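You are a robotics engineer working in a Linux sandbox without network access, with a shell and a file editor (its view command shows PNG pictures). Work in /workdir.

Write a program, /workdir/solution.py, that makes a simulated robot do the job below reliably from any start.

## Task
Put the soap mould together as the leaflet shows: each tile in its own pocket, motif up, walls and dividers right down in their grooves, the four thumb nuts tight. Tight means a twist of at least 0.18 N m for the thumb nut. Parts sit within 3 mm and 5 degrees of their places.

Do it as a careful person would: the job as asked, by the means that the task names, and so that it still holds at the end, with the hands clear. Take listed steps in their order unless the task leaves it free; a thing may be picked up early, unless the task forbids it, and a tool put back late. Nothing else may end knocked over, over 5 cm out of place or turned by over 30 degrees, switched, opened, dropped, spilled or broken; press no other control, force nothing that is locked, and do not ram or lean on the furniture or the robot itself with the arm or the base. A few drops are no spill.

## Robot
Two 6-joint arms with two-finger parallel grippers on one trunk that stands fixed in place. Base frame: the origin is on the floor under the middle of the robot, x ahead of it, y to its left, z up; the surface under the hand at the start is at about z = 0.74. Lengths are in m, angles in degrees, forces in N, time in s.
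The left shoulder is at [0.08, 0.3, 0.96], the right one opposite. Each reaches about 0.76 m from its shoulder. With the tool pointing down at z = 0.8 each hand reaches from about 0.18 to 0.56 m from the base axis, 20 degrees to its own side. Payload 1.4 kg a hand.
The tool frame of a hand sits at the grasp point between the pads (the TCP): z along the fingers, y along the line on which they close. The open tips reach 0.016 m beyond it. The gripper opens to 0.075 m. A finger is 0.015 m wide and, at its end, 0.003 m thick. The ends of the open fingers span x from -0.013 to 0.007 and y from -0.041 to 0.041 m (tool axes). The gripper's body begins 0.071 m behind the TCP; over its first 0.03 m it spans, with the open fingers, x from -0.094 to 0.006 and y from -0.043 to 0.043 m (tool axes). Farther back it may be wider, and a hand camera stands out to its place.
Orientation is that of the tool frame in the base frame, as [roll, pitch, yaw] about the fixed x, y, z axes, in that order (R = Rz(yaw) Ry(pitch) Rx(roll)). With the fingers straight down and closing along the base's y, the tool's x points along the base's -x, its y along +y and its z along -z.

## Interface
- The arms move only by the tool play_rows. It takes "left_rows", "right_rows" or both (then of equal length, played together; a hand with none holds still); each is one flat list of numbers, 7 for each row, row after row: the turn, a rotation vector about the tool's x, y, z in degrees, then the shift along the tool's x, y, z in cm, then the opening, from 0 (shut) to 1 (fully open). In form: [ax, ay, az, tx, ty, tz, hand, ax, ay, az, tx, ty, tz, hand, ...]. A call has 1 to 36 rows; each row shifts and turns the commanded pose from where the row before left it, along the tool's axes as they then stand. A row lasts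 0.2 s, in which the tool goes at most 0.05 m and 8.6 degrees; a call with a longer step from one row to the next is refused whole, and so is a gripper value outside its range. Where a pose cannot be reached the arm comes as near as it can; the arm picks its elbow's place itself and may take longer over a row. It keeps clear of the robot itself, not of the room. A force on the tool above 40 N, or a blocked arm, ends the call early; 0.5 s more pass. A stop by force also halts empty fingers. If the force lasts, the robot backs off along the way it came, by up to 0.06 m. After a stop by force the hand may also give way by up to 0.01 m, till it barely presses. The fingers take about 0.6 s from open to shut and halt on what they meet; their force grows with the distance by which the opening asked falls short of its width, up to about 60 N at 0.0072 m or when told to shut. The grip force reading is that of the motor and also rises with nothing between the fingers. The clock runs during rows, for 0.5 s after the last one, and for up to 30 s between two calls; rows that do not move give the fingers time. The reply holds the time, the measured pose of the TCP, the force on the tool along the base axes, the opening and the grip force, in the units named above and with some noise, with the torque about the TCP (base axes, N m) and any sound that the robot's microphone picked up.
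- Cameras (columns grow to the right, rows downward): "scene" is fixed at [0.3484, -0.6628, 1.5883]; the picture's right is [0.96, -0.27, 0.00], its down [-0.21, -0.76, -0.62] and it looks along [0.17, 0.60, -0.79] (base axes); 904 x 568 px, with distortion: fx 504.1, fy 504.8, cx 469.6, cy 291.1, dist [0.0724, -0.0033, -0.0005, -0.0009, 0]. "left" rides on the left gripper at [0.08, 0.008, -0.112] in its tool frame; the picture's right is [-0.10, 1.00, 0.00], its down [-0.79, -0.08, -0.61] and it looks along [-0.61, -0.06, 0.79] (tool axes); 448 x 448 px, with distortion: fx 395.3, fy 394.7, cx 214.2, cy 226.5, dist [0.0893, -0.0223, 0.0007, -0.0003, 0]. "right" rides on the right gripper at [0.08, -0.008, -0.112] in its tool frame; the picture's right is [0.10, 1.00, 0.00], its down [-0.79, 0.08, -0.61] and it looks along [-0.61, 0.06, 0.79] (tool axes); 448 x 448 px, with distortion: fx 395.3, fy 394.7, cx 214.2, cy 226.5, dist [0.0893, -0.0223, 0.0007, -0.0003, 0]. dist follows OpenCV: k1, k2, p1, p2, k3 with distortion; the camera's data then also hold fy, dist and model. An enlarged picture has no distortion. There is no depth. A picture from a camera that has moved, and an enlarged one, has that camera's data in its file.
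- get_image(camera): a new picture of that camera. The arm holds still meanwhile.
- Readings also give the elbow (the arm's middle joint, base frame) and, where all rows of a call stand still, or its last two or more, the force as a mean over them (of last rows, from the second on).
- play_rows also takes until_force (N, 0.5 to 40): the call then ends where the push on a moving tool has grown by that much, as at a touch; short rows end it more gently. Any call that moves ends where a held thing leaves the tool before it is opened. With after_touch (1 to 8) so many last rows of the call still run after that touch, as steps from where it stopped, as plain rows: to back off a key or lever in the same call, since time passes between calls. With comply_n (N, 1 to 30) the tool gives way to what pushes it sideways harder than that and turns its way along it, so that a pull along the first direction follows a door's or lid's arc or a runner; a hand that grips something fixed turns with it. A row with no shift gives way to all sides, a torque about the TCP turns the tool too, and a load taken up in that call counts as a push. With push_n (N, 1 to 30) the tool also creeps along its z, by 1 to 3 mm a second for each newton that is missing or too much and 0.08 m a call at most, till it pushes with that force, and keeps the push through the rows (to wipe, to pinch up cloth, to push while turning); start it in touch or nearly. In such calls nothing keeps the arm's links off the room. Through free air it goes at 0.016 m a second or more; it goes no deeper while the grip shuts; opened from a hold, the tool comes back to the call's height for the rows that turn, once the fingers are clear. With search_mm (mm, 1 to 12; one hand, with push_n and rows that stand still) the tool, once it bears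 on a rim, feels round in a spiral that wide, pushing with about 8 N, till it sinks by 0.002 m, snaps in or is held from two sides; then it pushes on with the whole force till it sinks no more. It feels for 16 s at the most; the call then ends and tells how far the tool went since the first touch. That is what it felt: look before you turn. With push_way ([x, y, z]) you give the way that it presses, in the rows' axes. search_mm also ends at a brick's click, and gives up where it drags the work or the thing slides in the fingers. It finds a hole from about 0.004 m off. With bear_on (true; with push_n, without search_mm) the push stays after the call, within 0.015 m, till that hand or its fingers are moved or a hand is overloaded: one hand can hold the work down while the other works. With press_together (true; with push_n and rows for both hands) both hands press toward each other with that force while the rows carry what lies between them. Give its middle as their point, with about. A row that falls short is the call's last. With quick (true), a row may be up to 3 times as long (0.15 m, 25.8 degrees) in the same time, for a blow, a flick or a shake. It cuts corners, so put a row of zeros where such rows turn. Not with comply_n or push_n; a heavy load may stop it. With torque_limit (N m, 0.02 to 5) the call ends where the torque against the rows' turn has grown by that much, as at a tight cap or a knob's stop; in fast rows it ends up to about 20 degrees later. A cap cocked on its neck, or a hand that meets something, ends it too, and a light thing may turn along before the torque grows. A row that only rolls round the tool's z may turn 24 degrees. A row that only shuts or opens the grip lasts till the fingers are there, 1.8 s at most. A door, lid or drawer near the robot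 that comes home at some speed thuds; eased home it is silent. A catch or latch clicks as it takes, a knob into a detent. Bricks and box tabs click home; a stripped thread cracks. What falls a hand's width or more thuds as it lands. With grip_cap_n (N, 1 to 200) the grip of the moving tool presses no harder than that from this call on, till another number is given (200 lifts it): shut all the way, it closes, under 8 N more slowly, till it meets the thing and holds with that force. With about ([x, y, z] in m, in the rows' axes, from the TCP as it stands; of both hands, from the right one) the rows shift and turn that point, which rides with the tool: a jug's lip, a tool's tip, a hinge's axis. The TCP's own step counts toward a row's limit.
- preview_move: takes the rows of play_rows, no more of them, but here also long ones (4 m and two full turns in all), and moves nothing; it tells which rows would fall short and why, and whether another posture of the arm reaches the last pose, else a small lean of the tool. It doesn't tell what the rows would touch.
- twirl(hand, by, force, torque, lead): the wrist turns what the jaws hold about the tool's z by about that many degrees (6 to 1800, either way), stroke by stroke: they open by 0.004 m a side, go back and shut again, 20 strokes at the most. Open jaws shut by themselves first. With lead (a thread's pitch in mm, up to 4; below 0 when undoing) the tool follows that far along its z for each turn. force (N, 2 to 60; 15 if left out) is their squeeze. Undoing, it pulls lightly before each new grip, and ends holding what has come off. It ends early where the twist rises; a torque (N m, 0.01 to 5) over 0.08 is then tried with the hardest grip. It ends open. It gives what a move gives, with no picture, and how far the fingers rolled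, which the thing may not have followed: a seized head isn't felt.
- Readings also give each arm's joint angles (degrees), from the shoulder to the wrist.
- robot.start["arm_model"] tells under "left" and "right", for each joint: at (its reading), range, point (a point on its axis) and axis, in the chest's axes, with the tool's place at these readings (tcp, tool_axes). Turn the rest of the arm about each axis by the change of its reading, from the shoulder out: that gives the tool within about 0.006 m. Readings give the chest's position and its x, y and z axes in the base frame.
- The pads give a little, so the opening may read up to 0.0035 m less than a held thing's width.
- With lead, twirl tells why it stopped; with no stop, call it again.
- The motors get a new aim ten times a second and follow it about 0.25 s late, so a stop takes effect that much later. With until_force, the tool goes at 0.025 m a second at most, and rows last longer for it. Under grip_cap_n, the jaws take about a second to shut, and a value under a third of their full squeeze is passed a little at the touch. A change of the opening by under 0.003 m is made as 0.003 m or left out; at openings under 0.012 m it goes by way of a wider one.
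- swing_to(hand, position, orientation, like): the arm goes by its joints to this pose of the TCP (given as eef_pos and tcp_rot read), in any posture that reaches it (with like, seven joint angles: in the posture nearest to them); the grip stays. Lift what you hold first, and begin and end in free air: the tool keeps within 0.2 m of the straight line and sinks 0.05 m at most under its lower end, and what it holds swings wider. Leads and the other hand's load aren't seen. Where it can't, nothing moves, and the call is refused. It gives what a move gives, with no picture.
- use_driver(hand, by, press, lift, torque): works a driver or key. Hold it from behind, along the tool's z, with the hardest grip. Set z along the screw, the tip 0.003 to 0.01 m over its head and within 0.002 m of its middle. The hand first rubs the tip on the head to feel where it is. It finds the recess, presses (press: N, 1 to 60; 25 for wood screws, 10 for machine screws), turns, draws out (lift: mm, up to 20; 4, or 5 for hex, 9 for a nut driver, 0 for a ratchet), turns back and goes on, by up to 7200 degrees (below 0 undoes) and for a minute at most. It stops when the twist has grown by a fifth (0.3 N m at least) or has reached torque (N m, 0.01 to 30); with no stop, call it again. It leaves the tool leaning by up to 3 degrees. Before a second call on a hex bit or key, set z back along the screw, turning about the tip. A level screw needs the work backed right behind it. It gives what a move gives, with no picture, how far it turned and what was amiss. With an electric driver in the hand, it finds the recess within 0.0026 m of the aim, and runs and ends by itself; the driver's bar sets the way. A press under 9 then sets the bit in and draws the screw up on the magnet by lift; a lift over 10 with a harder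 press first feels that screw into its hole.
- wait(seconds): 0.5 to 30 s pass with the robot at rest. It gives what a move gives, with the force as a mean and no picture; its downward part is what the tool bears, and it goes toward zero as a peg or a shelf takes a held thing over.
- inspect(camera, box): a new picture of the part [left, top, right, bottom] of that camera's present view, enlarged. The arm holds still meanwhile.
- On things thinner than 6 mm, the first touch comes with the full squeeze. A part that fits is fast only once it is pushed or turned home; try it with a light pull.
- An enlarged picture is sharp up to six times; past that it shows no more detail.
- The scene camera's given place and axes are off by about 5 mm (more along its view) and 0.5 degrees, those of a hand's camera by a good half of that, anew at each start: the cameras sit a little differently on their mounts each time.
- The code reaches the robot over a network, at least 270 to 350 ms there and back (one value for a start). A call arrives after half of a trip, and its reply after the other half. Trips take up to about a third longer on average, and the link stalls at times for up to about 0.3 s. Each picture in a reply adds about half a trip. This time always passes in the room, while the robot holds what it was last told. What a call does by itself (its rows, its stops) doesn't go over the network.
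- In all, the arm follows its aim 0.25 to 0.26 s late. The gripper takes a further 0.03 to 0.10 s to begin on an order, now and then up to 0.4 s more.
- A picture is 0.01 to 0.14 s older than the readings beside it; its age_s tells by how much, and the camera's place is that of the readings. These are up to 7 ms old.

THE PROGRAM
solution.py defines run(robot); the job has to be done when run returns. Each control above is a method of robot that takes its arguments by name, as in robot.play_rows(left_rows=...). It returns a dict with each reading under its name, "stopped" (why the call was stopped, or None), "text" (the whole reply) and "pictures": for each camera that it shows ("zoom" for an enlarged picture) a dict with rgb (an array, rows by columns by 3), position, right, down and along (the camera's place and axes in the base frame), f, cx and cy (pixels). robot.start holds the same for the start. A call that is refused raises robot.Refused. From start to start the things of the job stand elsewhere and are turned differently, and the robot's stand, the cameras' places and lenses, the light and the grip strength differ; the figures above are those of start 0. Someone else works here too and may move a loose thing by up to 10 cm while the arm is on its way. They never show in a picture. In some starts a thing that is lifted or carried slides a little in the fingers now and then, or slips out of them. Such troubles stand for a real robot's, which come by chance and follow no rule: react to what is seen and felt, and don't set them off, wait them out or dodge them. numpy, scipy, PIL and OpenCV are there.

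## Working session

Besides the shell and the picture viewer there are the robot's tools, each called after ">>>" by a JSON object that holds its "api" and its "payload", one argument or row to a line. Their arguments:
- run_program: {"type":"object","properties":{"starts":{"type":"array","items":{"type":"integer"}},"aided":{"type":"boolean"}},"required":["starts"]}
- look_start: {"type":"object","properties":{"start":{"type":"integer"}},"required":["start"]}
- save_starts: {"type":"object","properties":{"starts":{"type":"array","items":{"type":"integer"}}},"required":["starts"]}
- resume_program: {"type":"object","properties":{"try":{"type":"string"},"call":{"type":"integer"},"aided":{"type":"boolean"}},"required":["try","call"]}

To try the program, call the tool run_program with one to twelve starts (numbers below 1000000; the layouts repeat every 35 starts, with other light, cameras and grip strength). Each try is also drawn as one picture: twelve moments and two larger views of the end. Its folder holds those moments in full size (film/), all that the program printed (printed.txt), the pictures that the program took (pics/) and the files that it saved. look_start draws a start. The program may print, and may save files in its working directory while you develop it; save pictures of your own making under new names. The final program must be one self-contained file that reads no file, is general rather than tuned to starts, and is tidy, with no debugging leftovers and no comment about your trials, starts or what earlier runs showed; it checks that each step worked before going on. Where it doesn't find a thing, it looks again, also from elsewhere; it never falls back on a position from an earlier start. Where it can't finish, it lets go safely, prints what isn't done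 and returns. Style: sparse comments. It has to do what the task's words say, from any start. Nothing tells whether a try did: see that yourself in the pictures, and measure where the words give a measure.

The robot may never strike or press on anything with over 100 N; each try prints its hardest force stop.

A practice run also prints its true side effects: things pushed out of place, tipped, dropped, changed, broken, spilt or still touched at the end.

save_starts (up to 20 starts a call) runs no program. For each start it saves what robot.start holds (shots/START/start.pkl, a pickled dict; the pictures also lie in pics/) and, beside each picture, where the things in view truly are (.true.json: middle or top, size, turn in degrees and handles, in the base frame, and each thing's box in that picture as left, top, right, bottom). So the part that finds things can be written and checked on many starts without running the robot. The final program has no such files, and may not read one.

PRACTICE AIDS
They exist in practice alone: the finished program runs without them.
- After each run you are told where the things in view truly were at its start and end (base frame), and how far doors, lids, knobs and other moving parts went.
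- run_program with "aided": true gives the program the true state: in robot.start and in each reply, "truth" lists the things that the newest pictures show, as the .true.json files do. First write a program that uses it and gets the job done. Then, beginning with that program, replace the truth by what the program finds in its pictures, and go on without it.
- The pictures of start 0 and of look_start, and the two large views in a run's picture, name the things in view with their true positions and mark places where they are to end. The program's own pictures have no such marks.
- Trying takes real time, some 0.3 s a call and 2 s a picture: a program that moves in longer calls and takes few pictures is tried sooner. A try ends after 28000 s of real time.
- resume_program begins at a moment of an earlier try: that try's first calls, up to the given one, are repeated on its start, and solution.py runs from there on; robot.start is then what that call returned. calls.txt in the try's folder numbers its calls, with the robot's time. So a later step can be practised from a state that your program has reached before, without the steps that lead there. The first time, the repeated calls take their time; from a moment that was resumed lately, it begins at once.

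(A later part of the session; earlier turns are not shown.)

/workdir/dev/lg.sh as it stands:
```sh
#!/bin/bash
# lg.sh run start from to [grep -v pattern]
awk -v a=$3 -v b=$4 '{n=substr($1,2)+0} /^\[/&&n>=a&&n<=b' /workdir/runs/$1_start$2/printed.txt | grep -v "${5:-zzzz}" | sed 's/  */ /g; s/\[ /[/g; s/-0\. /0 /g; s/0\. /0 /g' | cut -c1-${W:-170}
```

```bash
cd /workdir && cat src/80_job.py
```

```text
# ---------------------------------------------------------------- the job

EASY, AWKWARD = 5, 14


class Job(Hands):
    def goals(self, slot):
        return [self.base.world @ where for where in slot.poses]

    def nearest_first(self, thing):
        return sorted(self.rig.arms, key=lambda arm: np.linalg.norm(thing.world[:3, 3] - arm.foot))

    def anywhere(self, arms, part):
        return lambda spots, yaws: awkwardness(arms, part.kind, spots, yaws, 0.46)

    def relocate(self, part, cost_of, ghosts=(), suits=lambda goal: True):
        """Moves a part to a free place on the table, if there is a way."""
        goals = free_places(part, self.things + list(ghosts), self.outline, cost_of)
        for batch in (goals[:4], goals[4:12], goals[12:]):
            batch = list(filter(suits, batch))
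            for arm in self.nearest_first(part) if batch else ():
                way = plan(arm, part, self.things, batch, 0.012)
                if way and way.cost < 2 * AWKWARD:
                    self.pick(way)
                    self.put_down(arm, way.goal)
                    return True
        return False

    def clear_away(self, parts, ghosts):
        """Moves parts out of the way of these shapes, and if possible also out of the rack's way."""
        lane = complex(*self.rack.world[:2, 3]) - np.linspace(0.05, 0.2, 4)[:, None]
        for part in parts:
            reach = self.anywhere(self.nearest_first(part)[:1], part)
            if not self.relocate(part, lambda spots, yaws: reach(spots, yaws) + 3 * (abs(spots - lane).min(0) < 0.11), ghosts):
                return False
        return True

    def shove(self, thing, cost_of):
        """Slides a thing to a place where it costs less, if there is a way."""
        riders = self.riders(thing)
        for hook, arm in itertools.product([True, False][not riders:], self.nearest_first(thing)):
            way = slide_plan(arm, thing, riders, hook, self.things, self.outline, functools.partial(cost_of, arm))
            if way:
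                touch, move, blockers = way
                ghosts = [Thing(t.kind, between(t.world, move @ t.world, s)) for t in [thing] + riders for s in (0.33, 0.67, 1)]
                if self.clear_away(blockers, ghosts):
                    self.slide(arm, thing, touch, move, hook)
                    return True
        return False

    def draw_near(self, part):
        """Slides a low part that is hard to take, or the rack that it stands in, to a better place, if there is a way."""
        wanted = self.riders(self.rack) if part.parent else [part]
        easy = lambda t: any((way := plan(arm, t, self.things)) and way.cost < EASY for arm in self.nearest_first(t))
        if not (part.parent or grounded(part) and stance(part)[1][2] < 0.02) or all(map(easy, wanted)):
            return False
        return self.shove(part.chain()[-1], lambda arm, moves, turns: sum(
            awkwardness([arm], t.kind, planar(t.world)[0] + moves, yaw_of(t.world) + turns, 0.47) for t in wanted))

    def stand_up(self, nut):
        """Sets a nut down more upright than it lies, or at least in the open, if there is a way."""
        now = np.arccos(np.clip(nut.world[2, 2], -1, 1)) / DEG
        places = free_places(Thing('nut', stance(nut)[0]), self.around(nut), self.outline, self.anywhere(self.rig.arms, nut))[::3]
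        for incline in [a for a in (0, 10, 20, 90, 100, 110) if a < now - 25] + [now]:
            goals = [T @ nut_rest(incline * DEG) @ flat(0, 0, 0, spin * DEG) for T in places for spin in range(0, 180, 30 if now > 150 else 180)]
            for arm in self.nearest_first(nut):
                way = goals and plan(arm, nut, self.things, goals, 0.012)
                if way and way.cost < 2 * AWKWARD:
                    self.pick(way)
                    self.put_down(arm, way.goal)
                    return True
        return False

    def return_rack(self):
        for _ in range(4 if self.rack_home is not None and self.rack in self.things else 0):
            off, askew = planar(self.rack.T)[0] - planar(self.rack_home)[0], wrap(yaw_of(self.rack.T) - yaw_of(self.rack_home), np.pi)
            cost_of = lambda arm, moves, turns: (abs(off + moves) / 0.005) ** 2 + ((askew + turns) / (3 * DEG)) ** 2
            if cost_of(None, 0, 0) < 25 or not self.shove(self.rack, cost_of):
                return

    def arrange(self):
        """Takes the base to where the arms reach all that is left to do, and moves the nuts that the mould would shut in."""
        for _ in range(4):
            needs = []
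            for slot in [s for s in self.slots if not s.done]:
                sides = {self.nearest_first(t)[0] for t in self.loose() if t.name == slot.name and slot.kind != 'nut'}
                needs.append((slot, {arm: 12 * bool(sides and arm not in sides) for arm in self.rig.arms}))
            target, blockers = base_target(self.base, needs, self.around(self.base, *self.riders(self.base)), self.outline)
            mould = [Thing('base', target)] + [Thing(slot.kind, target @ slot.poses[0]) for slot in self.slots]
            for nut in [t for t in self.loose() if t.kind == 'nut' and t not in blockers]:
                ways = (plan(arm, nut, mould + [t for t in self.loose() if t.kind == 'nut']) for arm in self.nearest_first(nut))
                blockers += [nut] * (not any(way and way.cost < EASY for way in ways))
            if self.clear_away(blockers, [Thing('base', between(self.base.world, target, share)) for share in (0.33, 0.67, 1)]):
                if gap(target, self.base.world)[0] < 1e-6:
                    return
                self.drag_base(target)

    def deliver(self, arm, slots):
        """Puts the part in this hand into one of the slots, or else down on the table."""
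        def easiest(goals):
            poses = np.array(goals).reshape(-1, 4, 4) @ inverse(part.T)
            cost = strain(arm, poses, ENTRY[part.kind] + 0.008, 4 * DEG) + 0.3 * abs(arm.solve(poses) - arm.q).max(1) ** 2
            cost += [max(0.002 - clearance(T, hand_points(arm.width + 0.004), self.around(part), table=False), 0) / 0.0005 for T in poses]
            return (cost + 0.05 * np.arange(len(poses))).argmin() if np.isfinite(cost).any() else None

        part = arm.held
        arm.tries += 1
        options = [(slot, where) for slot in slots if slot.name == part.name for where in slot.poses]
        if options and arm.tries <= 3 and arm.pivoted() < 25 * DEG:
            i = easiest([self.base.world @ where for _, where in options])
            if i is not None:
                return self.place(arm, *options[i])
        for blindly in (False, True)[arm.tries > 5:]:
            part.T = inverse(arm.way.grasp) if blindly else part.T
            lying = Thing(part.kind, pose(arm.way.attitude, part.world[:3, 3]))
            goals = free_places(lying, self.around(part), self.outline, self.anywhere([arm], part))
            i = easiest(goals)
            if i is not None:
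                return self.put_down(arm, goals[i], blindly)
        raise Trouble(f'there is no place for the {part.name}')

    def bring(self, part, slot):
        """Makes a part ready for a slot that it cannot be taken straight to; tells whether there was a way."""
        entry, goals = ENTRY[slot.kind], self.goals(slot)
        if self.draw_near(part):
            return True
        if part.kind == 'nut' and not upright(part):
            return self.stand_up(part)
        ways = [way for way in (plan(arm, part, self.things) for arm in self.rig.arms) if way]
        if upright(part) and 'divider' not in part.kind:
            for arm in self.rig.arms if ways else ():
                suits = lambda goal: (way := plan(arm, part, self.things, goals, entry, at=goal)) and way.cost < AWKWARD - 3
                if plan(arm, part, self.things, goals, entry, offered=True) and self.relocate(part, self.anywhere([arm], part), suits=suits):
                    return True
            return False
        for to_table in (False, True):
            for giver in [way.arm for way in ways]:
                taker = self.rig.other(giver)
                if to_table:
                    standing = Thing(part.kind, shift(0.4, 0, TABLE))
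                    goals = free_places(standing, self.around(part), self.outline, self.anywhere([taker], part))[:6]
                way = goals and handover(giver, taker, part, self.things, goals, entry)
                if way:
                    self.hand_over(*way)
                    return True
        return False

    def fill(self, slots):
        """Takes up a part for one of these slots, or does what is needed before that."""
        pairs = [(slot, part) for slot in slots for part in self.loose() if part.name == slot.name]
        for part in [t for t in self.loose() if t.fallen]:
            self.scrutinise(part)
        strays = [t for t in self.loose() if t.parent is None and not grounded(t)]
        if strays:
            top = max(strays, key=lambda t: stance(t)[0][2, 3])
            if all(part is not top for _, part in pairs) and self.relocate(top, self.anywhere(self.nearest_first(top)[:1], top)):
                return
            pairs = [(slot, part) for slot, part in pairs if part is top] or pairs
        if not pairs:
            self.search()
            if any(t.name == slot.name for t in self.loose() for slot in slots):
                return
            raise Trouble(f'the {slots[0].name} is nowhere to be seen')
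        best = None
        for rank in (0, 1):
            for slot, part in pairs:
                if upright(part) and not (best and best.cost < EASY):
                    way = plan(self.nearest_first(part)[rank], part, self.things, self.goals(slot), ENTRY[slot.kind])
                    best = way if way and (not best or way.cost < best.cost) else best
        if not best or best.cost > AWKWARD:
            pairs.sort(key=lambda pair: np.linalg.norm(pair[1].world[:3, 3] - self.nearest_first(pair[1])[0].foot))
            if any(self.bring(part, slot) for slot, part in pairs):
                return
            if not best:
                self.arranged = None
                raise Trouble(f'no hand can bring the {pairs[0][1].name} to its place')
        elif (best.cost > EASY or best.part.parent) and self.draw_near(best.part):
            return
        self.pick(best)

    def adopt(self):
        """Counts parts that turn out to lie in their places."""
        for slot, part in itertools.product(self.due(), self.loose()):
            for where in slot.poses:
                if not slot.part and part.parent is None and part.name == slot.name and self.seated(part, where):
                    self.fix(part, slot, where)

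    def advance(self):
        """Does the next thing that is due, and tells whether there was any."""
        self.adopt()
        due, holding = self.due(), [arm for arm in self.rig.arms if arm.held]
        if not due:
            return False
        if self.base not in self.things:
            self.search()
            if self.base not in self.things:
                raise Trouble('the base is nowhere to be seen')
        elif holding:
            self.deliver(holding[0], [slot for slot in due if not slot.part])
        elif self.arranged is None or gap(self.arranged, self.base.world)[0] > 0.03:
            self.arrange()
            self.arranged = self.base.world
        elif any(slot.part for slot in due):
            self.tighten(next(slot for slot in due if slot.part))
        else:
            if all(t.parent is self.base for t in self.parts if 'divider' in t.kind):
                self.return_rack()
            self.fill(due)
        return True

    def recover(self):
        """Gets the hands clear after a trouble, and looks at what has changed."""
        for arm in sorted(self.rig.arms, key=lambda arm: bool(arm.held)):
            part = arm.held
            if part and (arm.opening < 0.6 * arm.width or part.parent is not arm.tool):
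                arm.held = None
                if part.parent is arm.tool:
                    self.lose(part)
            if not arm.held and arm.asked == 0 and arm.opening > 0.002:
                self.rig.grip({arm: arm.opening + 0.008})
            if arm.tool.T[2, 3] < TABLE + 0.15:
                if self.alarm is None and not arm.held:
                    self.alarm = arm.tool.T[:3, 3]
                self.rise(arm, HOVER + (ENTRY[part.kind] if arm.held else 0))
            if self.rig.other(arm).held and not arm.held:
                self.park(arm)
        if self.outline is None:
            self.prepare()
        elif self.alarm is not None:
            self.search()

    def finish(self):
        for arm in self.rig.arms:
            if arm.held:
                self.deliver(arm, [])
        for arm in self.rig.arms:
            self.park(arm)

    def work(self):
        troubled, troubles = True, []
        for _ in range(300):
            try:
                if troubled:
                    self.recover()
                    troubled = False
                if not self.advance():
                    break
            except (Trouble, self.rig.robot.Refused) as trouble:
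                print('Trouble:', trouble)
                progress = sum(slot.done for slot in self.slots)
                troubled, troubles = True, [past for past in troubles if past[0] == progress] + [(progress, str(trouble))]
                if len(troubles) > 20 or troubles.count(troubles[-1]) > (3 if 'nowhere' in str(trouble) else 7):
                    break
        try:
            self.recover() if troubled else None
            self.finish()
        except (Trouble, self.rig.robot.Refused) as trouble:
            print('Trouble:', trouble)
        left = [slot.name + ' is not ' + ('tight' if slot.part else 'in its place') for slot in self.slots if not slot.done]
        print('Not done: ' + '; '.join(left) if left else 'The mould is put together.')


def run(robot):
    Job(robot).work()
```

```bash
cd /workdir && cat src/30_arm.py
```

```text
# ---------------------------------------------------------------- the arms

LIMITS = np.array([(-148, 173), (-88, 118), (2, 175), (-88, 88), (2, 178), (-118, 118)]) * DEG
STRAIGHTEST, ELBOW_PLAY = 26 * DEG, 8.5 * DEG
SLACK = np.array([0.7, 0.6, 0.8, 1.2, 1.6, 1.5]) * DEG
WIDEST = 0.075


class Trouble(Exception):
    """A step did not work."""


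def camera_pose(picture):
    return pose(np.c_[picture['right'], picture['down'], picture['along']], picture['position'])


def hand_things(T, opening):
    return [Thing('hand', T)] + [Thing('finger', T @ np.diag([1, side, 1, 1]) @ shift(y=opening / 2)) for side in (1, -1)]


class Arm:
    """The readings' kinematics, and a calibrated copy of them that tells where the tool truly is."""

    def __init__(self, name):
        self.name, self.side = name, 1 if name == 'left' else -1
        s = self.side
        self.foot = np.array([0.06, 0.3 * s, 0.96])
        self.pivots = self.foot + [(0, 0, 0), (0.02, 0, 0), (0.02, 0, 0.264), (-0.04, 0, 0.509), (-0.04, 0, 0.583),
                                   (-0.04, 0, 0.583), (0.004, -0.1663 * s, 0.583)]
        self.axes = np.array([(0, 0, -s), (0, 1, 0), (0, 1, 0), (0, 1, 0), (-s, 0, 0), (0, 1, 0)], float)
        self.home = pose(np.array([(1, 0, 0), (0, 0, -s), (0, s, 0)]), self.pivots[6])
        self.screws = np.zeros((6, 4, 4))
        for screw, axis, pivot in zip(self.screws, self.axes, self.pivots):
            screw[:3, :3], screw[:3, 3] = np.cross(np.eye(3), axis), np.cross(pivot, axis)
        along = unit(np.array([-0.6092, -0.0596 * s, 0.7908]))
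        right = unit(np.cross(along, UP))
        self.tool = Node(np.eye(4))
        self.camera = Node(pose(np.c_[right, np.cross(along, right), along], (0.08, 0.0078 * s, -0.112)), self.tool)
        self.q = self.read = self.aim = self.aimed = self.opening = self.held = self.way = self.width = None
        self.asked, self.tries = WIDEST, 0
        self.forget()

    def forget(self):
        self.sightings, self.flaws, self.doubt, self.fix = [], np.zeros(48), np.eye(48), np.eye(4)
        self.links = self.flawed_links(self.flaws)

    def flawed_links(self, flaws):
        """Each link is a little out of shape, and each joint reads off."""
        twists = flaws[:42].reshape(7, 6) * np.vstack([spread(10, 0.4), [spread(0.8, 0.15)] * 5, spread(1.5, 0.3)])
        twists[:6, 3:] += self.axes * (flaws[42:] * (0.7, 0.7, 1, 3, 2, 2) * DEG)[:, None]
        twists[:2, 4] += np.array([-0.7, 0.8]) * DEG
        return [shift(*p) @ from_twist(x) @ shift(*-p) for p, x in zip(self.pivots, twists)]

    def forward(self, q, links=None):
        q = np.asarray(q)[..., None, None]
        T = np.eye(4)
        for i, screw in enumerate(self.screws):
            if links:
                T = T @ links[i]
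            T = T @ (np.eye(4) + np.sin(q[..., i, :, :]) * screw + (1 - np.cos(q[..., i, :, :])) * screw @ screw)
        return (T @ links[6] if links else T) @ self.home

    def limbs(self, q):
        T, parts = np.eye(4), []
        for kind, screw, angle in zip((None, 'upper arm', 'forearm', 'wrist'), self.screws, self.true_posture(q, self.links)):
            T = T @ (np.eye(4) + np.sin(angle) * screw + (1 - np.cos(angle)) * screw @ screw)
            parts += [Thing(kind, T @ shift(*self.foot))] if kind else []
        return parts

    def body(self):
        return self.limbs(self.q) + hand_things(self.tool.T, self.opening)

    def backward(self, T):
        x, z = T[..., :3, 0], T[..., :3, 2]
        wrist = T[..., :3, 3] - 0.1663 * z - 0.044 * x - self.foot
        out = unit(wrist * (1, 1, 0))
        dot = lambda a, b: (a * b).sum(-1)
        pitch = np.arctan2(dot(z, out), z[..., 2]) % (2 * np.pi)
        level = out * np.cos(pitch)[..., None] - UP * np.sin(pitch)[..., None]
        r, h = dot(wrist, out) - 0.02 - 0.074 * np.sin(pitch), wrist[..., 2] - 0.074 * np.cos(pitch)
        upper, fore = 0.264, np.hypot(0.06, 0.245)
        bend = np.arccos(np.clip((r * r + h * h - upper ** 2 - fore ** 2) / (2 * upper * fore), -1, 1))
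        q2 = np.arctan2(r, h) - np.arctan2(fore * np.sin(bend), upper + fore * np.cos(bend))
        q3 = bend + np.arctan2(0.06, 0.245)
        return np.stack([-self.side * np.arctan2(out[..., 1], out[..., 0]), q2, q3, pitch - q2 - q3,
                         np.arccos(np.clip(-self.side * dot(z, np.cross(UP, out)), -1, 1)),
                         -self.side * np.arctan2(dot(np.cross(level, x), z), dot(level, x))], -1)

    def true_posture(self, q, links):
        """The wrist sags, and the elbow is never farther from its reading than its play."""
        sagged, pitch = np.array(q), np.sum(q[..., 1:4], -1)
        sagged[..., 3] += 0.8 * DEG * np.sin(pitch)
        sagged[..., 4] -= 0.5 * DEG * np.cos(pitch) * np.cos(q[..., 4])
        true = self.backward(self.forward(sagged, links))
        excess = np.clip(true[..., 2], q[..., 2] - ELBOW_PLAY, q[..., 2] + ELBOW_PLAY) - true[..., 2]
        return true + excess[..., None] * (0, -0.49, 1, -0.51, 0, 0)

    def truly(self, q):
        return self.fix @ self.forward(self.true_posture(q, self.links))

    def solve(self, T):
        """The joint readings at which the tool truly has this pose (or these poses)."""
        q = true = self.backward(inverse(self.fix) @ np.asarray(T))
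        for _ in range(5):
            q = q + wrap(true - self.true_posture(q, self.links))
        q[..., 2] = np.where(true[..., 2] < STRAIGHTEST - ELBOW_PLAY, 0, q[..., 2])
        return q

    def ease(self, q):
        """How far the posture is from the nearest joint limit and from the stretched arm."""
        return np.minimum(np.minimum(q - LIMITS[:, 0], LIMITS[:, 1] - q).min(-1) - 2 * DEG, q[..., 2] - STRAIGHTEST)

    def pivoted(self):
        """How far the part in the hand has turned between the pads."""
        return gap(self.held.T @ self.way.grasp, np.eye(4))[1]

    def take(self, read):
        self.read = read
        self.tool.T = self.truly(self.q) @ inverse(self.forward(self.q)) @ read

    def keep_fix(self):
        """Keeps what a fit has made of the tool's pose as a correction for the moves nearby."""
        fitted = self.tool.T
        self.fix = np.eye(4)
        self.take(self.read)
        self.fix, self.tool.T = fitted @ inverse(self.tool.T), fitted

    def linearise(self, q):
        """The camera's pose, and how it changes with the flaws."""
        C = self.forward(self.true_posture(q, self.links)) @ self.camera.T
        back = inverse(C)
        D = np.array([back @ self.forward(self.true_posture(q, self.flawed_links(self.flaws + step))) @ self.camera.T
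                      for step in 1e-3 * np.eye(48)])
        return C, np.moveaxis(np.concatenate([D[..., :3, 3], D[..., (2, 0, 1), (1, 2, 0)]], -1), 0, -1) / 1e-3

    def camera_doubt(self, q):
        J = self.linearise(q)[1]
        return J @ self.doubt @ np.swapaxes(J, -1, -2) + np.diag(spread(0.8, 0.15) ** 2)

    def learn(self, camera, covariance):
        """Takes the camera's fitted pose as a sighting, and fits the flaws to all sightings."""
        seen = camera @ inverse(self.read @ self.camera.T) @ self.forward(self.q) @ self.camera.T
        self.sightings.append((self.q, seen, inverse(np.linalg.cholesky(covariance + np.diag(spread(0.6, 0.12) ** 2)))))
        qs, seen, whiten = map(np.array, zip(*self.sightings))
        for _ in range(2):
            C, J = self.linearise(qs)
            r = np.einsum('nij,nj->ni', whiten, [to_twist(D) for D in inverse(C) @ seen])
            w = 1 / np.sqrt(1 + (r * r).mean(1) / 9) if _ else np.ones(len(r))
            J, r = (w[:, None, None] * whiten @ J).reshape(-1, 48), (w[:, None] * r).ravel()
            self.doubt = inverse(J.T @ J + np.eye(48))
            self.flaws = self.flaws + self.doubt @ (J.T @ r - self.flaws)
            self.links = self.flawed_links(self.flaws)
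        self.take(self.read)


class Rig:
    """Talks to the robot."""

    def __init__(self, robot):
        self.robot = robot
        self.left, self.right = self.arms = Arm('left'), Arm('right')
        self.scene = Node(camera_pose(robot.start['pictures']['scene']))
        self.update(robot.start)

    def other(self, arm):
        return self.arms[arm is self.left]

    def update(self, reply):
        self.reply = reply
        for arm in self.arms:
            roll, pitch, yaw = np.array(reply[arm.name + '_tcp_rot']) * DEG
            arm.q = np.delete(reply[arm.name + '_joint angles'], 2) * DEG
            arm.take(pose(turn((0, 0, yaw)) @ turn((0, pitch, 0)) @ turn((roll, 0, 0)), reply[arm.name + '_eef_pos']))
            arm.opening = reply[arm.name + '_opening']
            arm.aim = arm.read
        return reply

    def play(self, paths, **options):
        """Plays paths of poses, given as the readings would have them, and tells why they were stopped, if so."""
        paths = {arm: line(arm.aim, path[0], 0.04, 8 * DEG) + list(path[1:]) for arm, path in paths.items()}
        count = max(map(len, paths.values()))
        for first in range(0, count, 36):
            rows, aims = {}, {}
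            for arm, path in paths.items():
                poses = [arm.aim] + [path[min(i, len(path) - 1)] for i in range(first, min(first + 36, count))]
                steps = np.array([to_twist(inverse(a) @ b) for a, b in zip(poses, poses[1:])])
                table = np.c_[steps[:, 3:] / DEG, steps[:, :3] * 100, np.full(len(steps), arm.asked / WIDEST)]
                rows[arm.name + '_rows'], aims[arm] = np.round(table, 5).ravel().tolist(), poses[-1]
            stopped = self.update(self.robot.play_rows(**rows, **options))['stopped']
            if 'meet the other arm' in self.reply['text']:
                raise Trouble("the arms are in each other's way")
            for arm, aim in aims.items():
                arm.aimed = arm.read if stopped else aim
            for arm in self.arms:
                if arm.held and arm.opening < 0.6 * arm.width:
                    raise Trouble(f'the {arm.held.name} slipped out of the fingers')
            if stopped:
                return stopped
            for arm in aims if first + 36 < count else ():
                arm.aim = arm.aimed

    def rows_through(self, arm, postures, step):
        """Poses for a way through these postures, straight in the joints' space."""
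        path, last = [], arm.q
        for q in postures:
            fine = arm.forward(np.linspace(last, q, 9))
            lengths = [max(np.array(gap(a, b)) / (step, step * 7.5 * DEG / 0.04)) for a, b in zip(fine, fine[1:])]
            path += list(arm.forward(np.linspace(last, q, int(8 * max(lengths)) + 2)[1:]))
            last = q
        return path

    def rows_along(self, arm, poses, step):
        """Poses for a way that is truly straight between these poses."""
        path = [arm.tool.T]
        for T in poses:
            path += line(path[-1], T, step)
        return self.reachable(arm, path[1:])

    def reachable(self, arm, poses):
        """True poses as the readings would have them."""
        postures = arm.solve(poses)
        if arm.ease(postures).min() < -6 * DEG:
            raise Trouble(f'the {arm.name} arm cannot reach there')
        return list(arm.forward(postures))

    def follow(self, paths, **options):
        stopped = self.play(paths, **options)
        if stopped:
            raise Trouble(stopped)

    def move(self, arm, *poses, step=0.02, **options):
        self.follow({arm: self.rows_along(arm, poses, step)}, **options)

    def settle(self, arm, T, within=0.7 * MM, lever=0.05, tries=3):
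        """Corrects the tool's pose till it is that near, for points as far from it as the lever."""
        for _ in range(tries):
            offset, angle = gap(arm.tool.T, T)
            if np.hypot(offset, angle * lever) < within:
                break
            self.move(arm, T)

    def way_in(self, arm, T):
        """Poses that lead up and come down to this one from the same side in every joint, so that friction and play act alike."""
        q, above = arm.solve([T, raised(T, 0.01)])
        way = (above - q) * (0, 1, 1, 1, 0, 0)
        way = np.where(way < 0, -1, 1) * np.clip(abs(way), SLACK, 4 * DEG)
        clear = [raised(arm.aim, T[2, 3] - arm.tool.T[2, 3] + 0.004)] * int(arm.tool.T[2, 3] < T[2, 3])
        return clear + line(clear[0] if clear else arm.aim, arm.forward(q + way), 0.02) + list(arm.forward(q + np.outer((1, 0.5, 0), way)))

    def trim(self, arm, share, touching):
        """Lets the next move make up for only a share of the last one's error and, after a touch, hardly press any harder."""
        arm.aim = between(arm.aimed, arm.read, share)
        arm.aim[2, 3] = min(arm.read[2, 3], arm.aimed[2, 3] + (0.001 if touching else np.inf))

    def grip(self, widths, **options):
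        for arm, width in widths.items():
            arm.asked = float(np.clip(width, 0, WIDEST))
        self.play({arm: [arm.read] * (3 if arm.asked == 0 else 1) for arm in widths}, **options)

    def picture(self, camera, box=None):
        if box is None:
            return self.robot.get_image(camera=camera)['pictures'][camera]
        return self.robot.inspect(camera=camera, box=[int(round(b)) for b in box])['pictures']['zoom']

    def look(self, arm, box=None):
        return View(self.picture(arm.name, box), arm.camera, self.other(arm).body()).mask_gripper(arm.opening)
```

```bash
cd /workdir && W=170 bash dev/lg.sh 041 102 745 930 | cut -c1-170 | head -120
```

```text
[745 1395s] fit watch 0.78/976 nut 0.79/96 [0 0 -0.1 0.1 0.2 0 ]|base 0.90/79 [-0.1 0.1 0 0 0 0 ] [-0.2 -0.1 -0.5 0 0 -0.1] [0.1 0.2 0 0.1 0 0 ]
[745 1395s] misfit [0.5 0.1 0.2 0.6 0.1 0 ] xy 0.5 z 0.2..0.2
[746 1398s] misfit [0.4 0.2 -1.2 0.4 0.2 0 ] xy 0.4 z -1.2..-1.2
[749 1401s] fit watch 0.80/1023 base 0.88/68 [0.4 0.2 0 0 0 0.1] [0 -0.3 0.2 0 0 0 ] [0.1 0.1 0.2 -0.1 0 0 ]
[749 1401s] misfit [0.7 -0.1 -0.1 0.3 0 0 ] xy 0.7 z -0.1..-0.1
[749 1401s] > tighten slot nut
[752 1404s] fit follow_nut 0.86/524 base 0.98/37 [0.2 -1.7 0 0 0 0.3] [0 0.1 -1. 0.2 -0.2 0 ]
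[754 1417s] twist True 12 [0.04, 0.07, 0.02] w 23.9 15.4
[756 1420s] fit follow_nut 0.87/544 base 0.95/46 [-1.5 0.7 0 0 0 -0.2] [-0.1 0 0.5 -0.1 -0.1 0 ]
[758 1431s] twist True 12 [-0.07, -0.09, 0.04] w 24.8 13.3
[760 1435s] fit follow_nut 0.83/564 base 0.94/50 [-0.1 0.2 0 0 0 0 ] [0 0 0 -0.1 0 0 ]
[761 1448s] twist True 12 [-0.05, -0.05, 0.03] w 24.1 12.6
[763 1452s] fit follow_nut 0.84/560 base 0.94/50 [0.2 -0.1 0 0 0 -0.1] [0 0 -0.1 0 0 0 ]
[765 1465s] twist True 12 [-0.05, 0.06, 0.06] w 24.8 14.0
[767 1469s] fit follow_nut 0.83/549 base 0.93/49 [-0.2 0.5 0 0 0 0 ] [0 0 0 0 0 -0.]
[768 1482s] twist True 12 [0.14, 0.09, 0.06] w 24.4 13.3
[770 1486s] fit follow_nut 0.85/530 base 0.94/48 [-0.2 -0.2 0 0 0 0 ] [0 0 -0.2 0 -0.1 0 ]
[771 1498s] twist True 12 [-0.01, 0.07, 0.04] w 24.6 12.5
[773 1502s] fit follow_nut 0.85/530 base 0.94/49 [-0.4 0 0 0 0 -0.1] [0 0 0.1 0 0 0 ]
[775 1515s] twist True 12 [-0.04, 0.03, 0.02] w 25.0 8.2
[777 1519s] fit follow_nut 0.82/545 base 0.93/50 [0.6 -0.3 0 0 0 0.2] [0 0 0.1 -0.1 0.1 0 ]
[779 1532s] twist True 12 [0.04, -0.09, 0.04] w 24.1 12.5
[781 1535s] fit follow_nut 0.83/551 base 0.96/49 [0.5 -0.6 0 0 0 0.2] [0 0 0.1 0.1 0 0 ]
[783 1549s] twist True 12 [-0.04, -0.02, 0.05] w 25.0 14.3
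[785 1553s] fit follow_nut 0.84/551 base 0.94/49 [0 0 0 0 0 -0.1] [0 0 -0.1 -0.1 0 0 ]
[787 1568s] twist True 12 [-0.01, 0.02, 0.14] w 24.8 10.2
[790 1573s] fit follow_nut 0.84/536 base 0.93/48 [-0.3 0.5 0 0 0 -0.1] [0 0 0 0 0 -0.]
[791 1588s] twist True 12 [-0.04, -0.03, 0.12] w 24.6 10.2
[794 1593s] fit follow_nut 0.85/539 base 0.97/46 [-0.2 0.2 0 0 0 0 ] [0 0 -0.2 0.1 0 0 ]
[796 1607s] twist True 12 [-0.06, 0.01, 0.13] w 24.8 9.6
[799 1612s] fit follow_nut 0.84/537 base 0.93/48 [0.4 -0.2 0 0 0 0 ] [0 0 -0.2 0 0.1 0 ]
[800 1626s] twist True 12 [-0.02, 0.0, 0.08] w 24.6 10.4
[803 1631s] fit follow_nut 0.85/543 base 0.94/48 [-0.5 0 0 0 0 -0.1] [0 0 0.7 -0.1 0 0 ]
[804 1646s] twist True 12 [0.01, 0.03, 0.16] w 24.8 9.4
[807 1651s] fit follow_nut 0.85/546 base 0.94/48 [0.5 0.4 0 0 0 0 ] [0 0 -0.9 0.1 0.1 0 ]
[808 1665s] twist True 12 [-0.05, -0.03, 0.12] w 24.6 9.4
[811 1670s] fit follow_nut 0.85/539 base 0.93/49 [0 -0.6 0 0 0 0.1] [0 0 0.6 0 -0.1 0 ]
[812 1683s] twist True 12 [-0.07, -0.03, 0.07] w 24.6 8.5
[815 1688s] fit follow_nut 0.84/552 base 0.95/47 [-0.3 0.3 0 0 0 0 ] [0 0 -0.2 0 0 0 ]
[816 1702s] twist True 12 [0.04, 0.08, 0.15] w 24.6 9.7
[819 1708s] fit follow_nut 0.84/539 base 0.94/50 [0.7 -0.6 0 0 0 0 ] [0 0 0.1 0 0 0 ]
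[820 1723s] twist True 12 [-0.02, 0.01, 0.2] w 24.4 10.0
[823 1728s] fit follow_nut 0.85/535 base 0.94/49 [-0.9 0.3 0 0 0 -0.2] [0 0 0.5 -0.1 0 0 ]
[825 1743s] twist True 12 [0.06, 0.1, 0.11] w 24.4 10.2
[828 1749s] fit follow_nut 0.84/540 base 0.98/46 [0.3 0.2 0 0 0 0.1] [0 0 -0.4 0.1 0.1 0 ]
[828 1749s] !! in tighten a nut does not get tight
[828 1749s] > recover
[829 1750s] > search
[835 1762s] found LOST []
[835 1762s] > tighten slot nut
[837 1767s] fit follow_nut 0.87/559 base 0.98/36 [0.8 0.3 0 0 0 0.1] [0 0 -0.4 0.2 -0.2 0 ]
[839 1781s] twist True 12 [0.03, 0.0, 0.17] w 24.4 9.7
[842 1787s] fit follow_nut 0.84/536 base 0.94/49 [-0.2 -0.5 0 0 0 0 ] [0 0 -0.2 -0.1 -0.1 0 ]
[843 1802s] twist True 12 [0.05, 0.07, 0.04] w 24.4 9.0
[846 1808s] fit follow_nut 0.85/532 base 0.97/46 [0.1 0.2 0 0 0 0 ] [0 0 -0.1 0.1 -0.1 0 ]
[847 1822s] twist True 12 [-0.01, -0.05, 0.08] w 24.1 8.9
[850 1828s] fit follow_nut 0.84/538 base 0.93/49 [0.1 -0.3 0 0 0 -0.1] [0 0 -0.1 0 0 0 ]
[851 1844s] twist True 12 [0.02, 0.02, 0.12] w 24.1 9.7
[854 1850s] fit follow_nut 0.85/543 base 0.95/47 [0.3 -0.1 0 0 0 0.2] [0 0 0 0.1 0 0 ]
[856 1864s] twist True 12 [0.02, 0.0, 0.18] w 24.4 8.8
[859 1870s] fit follow_nut 0.84/544 base 0.95/47 [0 0.6 0 0 0 0 ] [0 0 -0.4 0 0 0 ]
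[861 1885s] twist True 12 [0.0, 0.0, 0.17] w 24.1 8.8
[864 1891s] fit follow_nut 0.86/536 base 0.93/49 [-0.1 0.1 0 0 0 -0.2] [0 0 0.2 0 0 0 ]
[865 1904s] twist True 12 [-0.04, -0.02, 0.1] w 24.4 7.5
[868 1910s] fit follow_nut 0.85/536 base 0.94/49 [-0.2 -0.6 0 0 0 0.1] [0 0 0.6 0 0 0 ]
[869 1925s] twist True 12 [-0.08, -0.07, 0.11] w 24.4 9.4
[872 1930s] fit follow_nut 0.84/553 base 0.95/49 [-0.4 0.1 0 0 0 -0.1] [0 0 0 0 -0.1 0 ]
[873 1945s] twist True 12 [-0.02, 0.0, 0.14] w 24.1 8.0
[876 1951s] fit follow_nut 0.84/554 base 0.95/47 [0.5 0.3 0 0 0 0 ] [0 0 -0.6 0 0.1 0 ]
[878 1966s] twist True 12 [0.01, 0.07, 0.15] w 24.1 8.1
[881 1971s] fit follow_nut 0.85/540 base 0.93/49 [0.1 -0.2 0 0 0 0.1] [0 0 0.2 0 0 0 ]
[882 1985s] twist True 12 [0.06, -0.01, 0.13] w 24.1 8.4
[885 1991s] fit follow_nut 0.83/546 base 0.95/49 [0.2 -0.2 0 0 0 0 ] [0 0 -0.2 0 0 0 ]
[886 2005s] twist True 12 [0.07, 0.08, 0.14] w 24.1 7.6
[889 2011s] fit follow_nut 0.85/539 base 0.95/48 [-0.4 0.4 0 0 0 -0.3] [0 0 -0.1 0.1 0 0 ]
[890 2029s] STOPPED play_rows stopped in row 20 (left hand): the held thing left the tool; the commanded pose is now the measured one
[890 2029s] TEXT ["left joints allow a turn about the tool's z of: [0.0, -240.0]", 'stopped in row 20 (left hand): the held thing left the tool; the commanded pose is now
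[890 2029s] twist True 12 [0.04, -0.03, 0.01] w 4.2 0.9
[893 2036s] fit follow_nut 0.85/547 base 0.94/49 [0.1 -0.3 0 0 0 0.2] [0 0 0.3 -0.1 -0.1 0 ]
[895 2051s] twist True 12 [0.0, 0.03, 0.08] w 24.1 9.4
[898 2056s] fit follow_nut 0.83/537 base 0.93/49 [-0.2 0.2 0 0 0 -0.2] [0 0 -0.2 0.1 0 0 ]
[899 2073s] twist True 12 [0.02, 0.03, 0.03] w 24.1 9.4
[902 2078s] fit follow_nut 0.85/528 base 0.97/48 [0.2 -0.2 0 0 0 0.1] [0 0 0.2 -0.2 0 0 ]
[904 2095s] twist True 12 [-0.03, -0.11, 0.07] w 23.9 9.5
[907 2101s] fit follow_nut 0.84/539 base 0.93/49 [0.1 0 0 0 0 0.1] [0 0 0 0.1 0 0 ]
[909 2116s] twist True 12 [-0.03, -0.06, 0.09] w 24.1 7.7
[912 2122s] fit follow_nut 0.85/541 base 0.94/49 [-0.1 -0.1 0 0 0 -0.1] [0 0 -0.1 0 0 0 ]
[913 2136s] twist True 12 [-0.05, 0.05, 0.14] w 24.1 8.5
[916 2141s] fit follow_nut 0.84/539 base 0.95/47 [-0.1 -0.5 0 0 0 -0.1] [0 0 0.1 -0.1 0 0 ]
[917 2156s] twist True 12 [0.04, -0.04, 0.11] w 24.1 8.2
[920 2161s] fit follow_nut 0.85/528 base 0.98/47 [0.4 0.4 0 0 0 0.1] [0 0 -0.2 0.1 0.1 0 ]
[920 2161s] !! in tighten a nut does not get tight
[920 2161s] > recover
[921 2162s] > search
[929 2178s] found LOST []
[929 2178s] > tighten slot nut
```

```bash
cd /workdir && W=190 bash dev/lg.sh 041 91 495 745 'twist\|TEXT' | cut -c1-190 | head -70; ls runs/041_start91/film
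```

```text
[495 872s] > put_down left (0.435,0.428,0.740,84)
[497 877s] fit watch 0.96/55 nut 0.96/55 [0.2 -2.2 -1.9 -1.2 -0.2 0 ]
[501 881s] fit sight 0.73/102 nut 0.60/40 [1.5 1.1 0 0 0 0 ]|nut 0.80/62 [-1.9 1. 0 0 0 0.2] [-0.4 -0.3 -2.7 0 -0.1 0 ]
[501 881s] > slide left rack(0.641,0.312,0.740,85) (0.005,0.020,0.057,-3) (-0.149,-0.022,0.000,0) 
[503 884s] fit sight 0.84/505 rack 0.80/153 [0.3 -4.4 0 0 0 0.1] [-0.1 -0.6 1.1 0.3 -0.4 -0.1]
[505 886s] fit sight 0.77/504 rack 0.85/151 [-1. -0.3 0 0 0 0 ] [0.5 -0.2 0.1 0 -0.1 0 ]
[510 895s] fit sight 0.81/450 rack 0.74/111 [12.2 -9.7 0 0 0 -4.3]|nut 0.00/0 [0 0 0 0 0 0.]|nut 0.00/0 [0 0 0 0 0 -0.] [-0.1 0.2 -2. 0 0.2 0 ]
[510 895s] > draw_near long divider(0.470,0.305,0.746,81)
[510 895s] > pick left long divider(0.470,0.305,0.746,81) cost 0.0 lean 0 tilt 5 at -1 open 23
[512 900s] fit sight 0.75/512 base 0.00/0 [0 0 0 0 0 -0.]|rack 0.83/134 [1.2 -0.8 0 0 0 -0.1]|nut 0.58/36 [1.5 0.6 0 0 0 0 ] [-0.8 -0.4 -2. 0.5 -0.1 0 ]
[514 901s] fit sight 0.78/453 base 0.00/0 [0 0 0 0 0 -0.]|rack 0.83/115 [-0.2 -0.1 0 0 0 0 ]|nut 0.55/34 [-0.4 -0.2 0 0 0 0 ] [0.5 0.3 0.2 0.3 0.1 -0.1]
[521 908s] > place left slot long divider (0.000,0.000,0.020,0)
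[526 928s] fit watch 0.71/1707 long divider 0.73/276 [-0.6 -0.1 -3. 0.1 -0.4 -0.2]|base 0.53/234 [0.3 0.7 0 0 0 -0.2] [-0.2 1.8 -0.9 -0.1 -0.2 -0.1] [1.3 0 -1.5 0.1 0.2 0.2]
[529 931s] fit watch 0.71/1707 long divider 0.67/275 [-0.2 0.2 -0.2 0.2 -0.1 0.1]|base 0.58/236 [-0.6 0.5 0 0 0 0.2] [-0.7 -0.6 -0.1 0 0.1 0.1] [-0.3 0.9 0.2 -0.1 0.1 -0.1]
[529 931s] misfit [2.4 0.4 59.2 0.6 0 -0.1] xy 2.4 z 59.2..59.3
[532 935s] fit watch 0.71/1690 long divider 0.72/273 [0.1 0.1 -0.1 0.4 0.1 0.1]|base 0.55/232 [-0.1 -0.1 0 0 0 0 ] [0 0 -0.6 0 0 0 ] [0 -0.1 0 0 0 0 ]
[532 935s] misfit [0.6 0 56.2 0.5 0.1 0.2] xy 0.6 z 56.1..56.3
[535 941s] fit watch 0.71/1655 long divider 0.74/269 [0.5 0 -0.5 0.1 0.2 0 ]|base 0.55/229 [-0.2 -0.1 0 0 0 0 ] [0.1 -0.3 -1. 0 0.2 0.1] [-0.1 -0.4 0.4 -0.1 0 0 ]
[535 941s] misfit [-3.2 -1.5 48.2 0.2 1.4 -0.2] xy 3.2 z 46.1..50.4
[538 953s] fit watch 0.71/1666 long divider 0.74/265 [0.5 0 0.1 0 -1.4 0 ]|base 0.51/233 [1.1 -0.3 0 0 0 -0.2] [0.7 0.8 -0.2 0 -0.3 -0.1] [0.2 -0.3 -0.8 0 -0.1 0.1]
[538 953s] misfit [3.8 0 46.2 -0.4 -2.7 0.3] xy 3.9 z 42.1..50.2
[541 973s] fit watch 0.70/1670 long divider 0.72/277 [3.1 0.2 -0.3 0.1 -4. 0.1]|base 0.55/237 [-0.6 -0.2 0 0 0 0.1] [-0.3 0.1 0.3 0.1 0.1 0 ] [0.2 0.1 0.1 0 0 0 ]
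[541 973s] misfit [6. 1.1 43.5 0 -4.4 -0.1] xy 6.3 z 36.9..50.0
[544 980s] fit watch 0.71/1632 long divider 0.71/256 [0.4 -0.2 -0.8 0 -0.2 -0.1]|base 0.63/229 [-1.5 -0.4 0 0 0 0.3] [-1.6 0.5 -0.1 0.2 0.2 -0.1] [0.7 1.1 -0.1 0.2 0.3 0.1]
[544 980s] misfit [0.8 0.2 40.7 -0.4 0.7 -0.2] xy 0.8 z 39.7..41.8
[547 986s] fit watch 0.70/1492 long divider 0.75/194 [-0.4 -0.1 1. -0.4 0 -0.1]|base 0.69/218 [0.6 0.8 0 0 0 0 ] [1. 0 0.7 0 -0.2 0.1] [-0.2 -0.8 -0.3 -0.3 -0.3 -0.1]
[547 986s] misfit [-0.3 0 0.8 -0.2 -0.2 -0.2] xy 0.3 z 0.5..1.1
[548 989s] misfit [-1.2 -1.2 -2.2 -0.3 -0.2 -0.2] xy 1.5 z -2.5..-1.9
[551 991s] fit watch 0.71/1607 base 0.60/220 [-0.2 -0.3 0 0 0 -0.1] [-0.2 0.3 0.4 0 0.1 0 ] [0.5 -0.3 0.2 -0.1 -0.1 -0.1]
[551 991s] misfit [-0.4 -0.1 0.3 0.1 -0.1 -0.3] xy 0.5 z 0.1..0.5
[551 991s] > draw_near cross divider(0.510,0.302,0.746,81)
[551 991s] > pick left cross divider(0.510,0.302,0.746,81) cost 0.6 lean 0 tilt 10 at 16 open 23
[554 999s] fit sight 0.75/397 base 0.00/0 [0 0 0 0 0 0.]|rack 0.80/160 [0 1. 0 0 0 0.2]|nut 0.82/7 [0.3 -0.4 0 0 0 0 ] [-0.2 0 -1.7 -0.1 -0.2 0 ]
[556 1000s] fit sight 0.72/381 base 0.00/0 [0 0 0 0 0 0.]|rack 0.85/161 [1.2 0.8 0 0 0 0.2]|nut 0.20/6 [0 -1.5 0 0 0 0 ] [0.6 -0.1 -0.5 -0.3 -0.2 0 ]
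[556 1000s] > lose cross divider(0.509,0.304,0.746,81)
[556 1000s] !! in pick the cross divider is not where it was
[556 1000s] > recover
[557 1001s] > search
[604 1089s] found LOST ['cross divider']
[604 1089s] > draw_near cross divider(0.548,0.295,0.746,81)
[604 1089s] > pick left cross divider(0.548,0.295,0.746,81) cost 0.6 lean 0 tilt 10 at -16 open 23
[606 1094s] fit sight 0.74/404 base 0.87/44 [1.5 -1.9 0 0 0 0.2]|rack 0.64/167 [-1.4 -0.5 0 0 0 0.1]|nut 0.00/0 [0 0 0 0 0 0.] [0.4 0.4 -1.1 0.2 -0.2 -0.1]
[608 1095s] fit sight 0.74/364 base 0.92/38 [-0.7 -0.7 0 0 0 -0.5]|rack 0.69/177 [-0.1 -0.7 0 0 0 0.1]|nut 0.00/0 [0 0 0 0 0 0.] [0 -0.2 0.7 -0.2 0.1 0 ]
[610 1097s] fit sight 0.72/380 base 0.86/42 [-0.1 -0.4 0 0 0 -0.2]|rack 0.68/173 [0.3 0 0 0 0 0 ]|nut 0.00/0 [0 0 0 0 0 0.] [-0.3 0.1 -0.7 -0.3 0 0 ]
[616 1102s] > place left slot cross divider (-0.029,0.000,0.020,-90)
[617 1107s] STOPPED play_rows stopped in row 4 (left hand): the held thing left the tool; the commanded pose is now the measured one
[617 1107s] !! in place the cross divider slipped out of the fingers
[617 1107s] > recover
[617 1107s] > lose cross divider(0.545,0.288,0.846,84)
[617 1107s] > search
[623 1116s] > lose rack(0.509,0.299,0.740,81)
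[637 1171s] > lose rack(0.510,0.300,0.740,81)
[665 1232s] found LOST ['rack', 'cross divider', 'cross divider']
[665 1232s] > search
[708 1314s] found rack(0.509,0.301,0.740,81) cross divider(0.547,0.288,0.746,81) cross divider(0.510,0.301,0.746,81) LOST []
[708 1314s] > draw_near cross divider(0.510,0.301,0.746,81)
[708 1314s] > pick left cross divider(0.510,0.301,0.746,81) cost 0.6 lean 0 tilt 10 at 16 open 23
[710 1320s] fit sight 0.75/272 base 0.00/0 [0 0 0 0 0 -0.]|nut 0.66/6 [-1.6 0.7 0 0 0 0 ]|rack 0.86/130 [0.1 0.1 0 0 0 0.2] [-0.7 -0.4 -1.5 0.2 0 0 ]
[712 1321s] fit sight 0.75/287 base 0.00/0 [0 0 0 0 0 -0.]|nut 0.00/0 [0 0 0 0 0 -0.]|rack 0.88/132 [-0.5 0 0 0 0 0 ] [-0.3 0 -0.3 0.1 0 0 ]
[719 1333s] !! in pick the fingers missed the cross divider
[719 1333s] > recover
[720 1334s] > search
[726 1341s] found LOST []
[726 1341s] > draw_near cross divider(0.510,0.300,0.746,80)
[726 1341s] > pick left cross divider(0.510,0.300,0.746,80) cost 0.6 lean 0 tilt 10 at 16 open 23
[728 1344s] fit sight 0.70/271 base 0.00/0 [0 0 0 0 0 -0.]|nut 0.19/2 [-0.2 0.9 0 0 0 0 ]|rack 0.86/122 [1.4 0.8 0 0 0 0.3] [-0.4 -0.6 -2.4 0.2 0 0 ]
[730 1345s] fit sight 0.74/288 base 0.00/0 [0 0 0 0 0 -0.]|nut 0.00/0 [0 0 0 0 0 -0.]|rack 0.88/133 [0 -0.1 0 0 0 0.1] [0 0 -0.1 0.1 0 0 ]
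[737 1357s] !! in pick the fingers missed the cross divider
[737 1357s] > recover
[738 1358s] > search
00_0s.png
01_84s.png
02_250s.png
03_494s.png
04_850s.png
05_1171s.png
06_1780s.png
07_2476s.png
08_3063s.png
09_3598s.png
10_4469s.png
11_5145s.png
```

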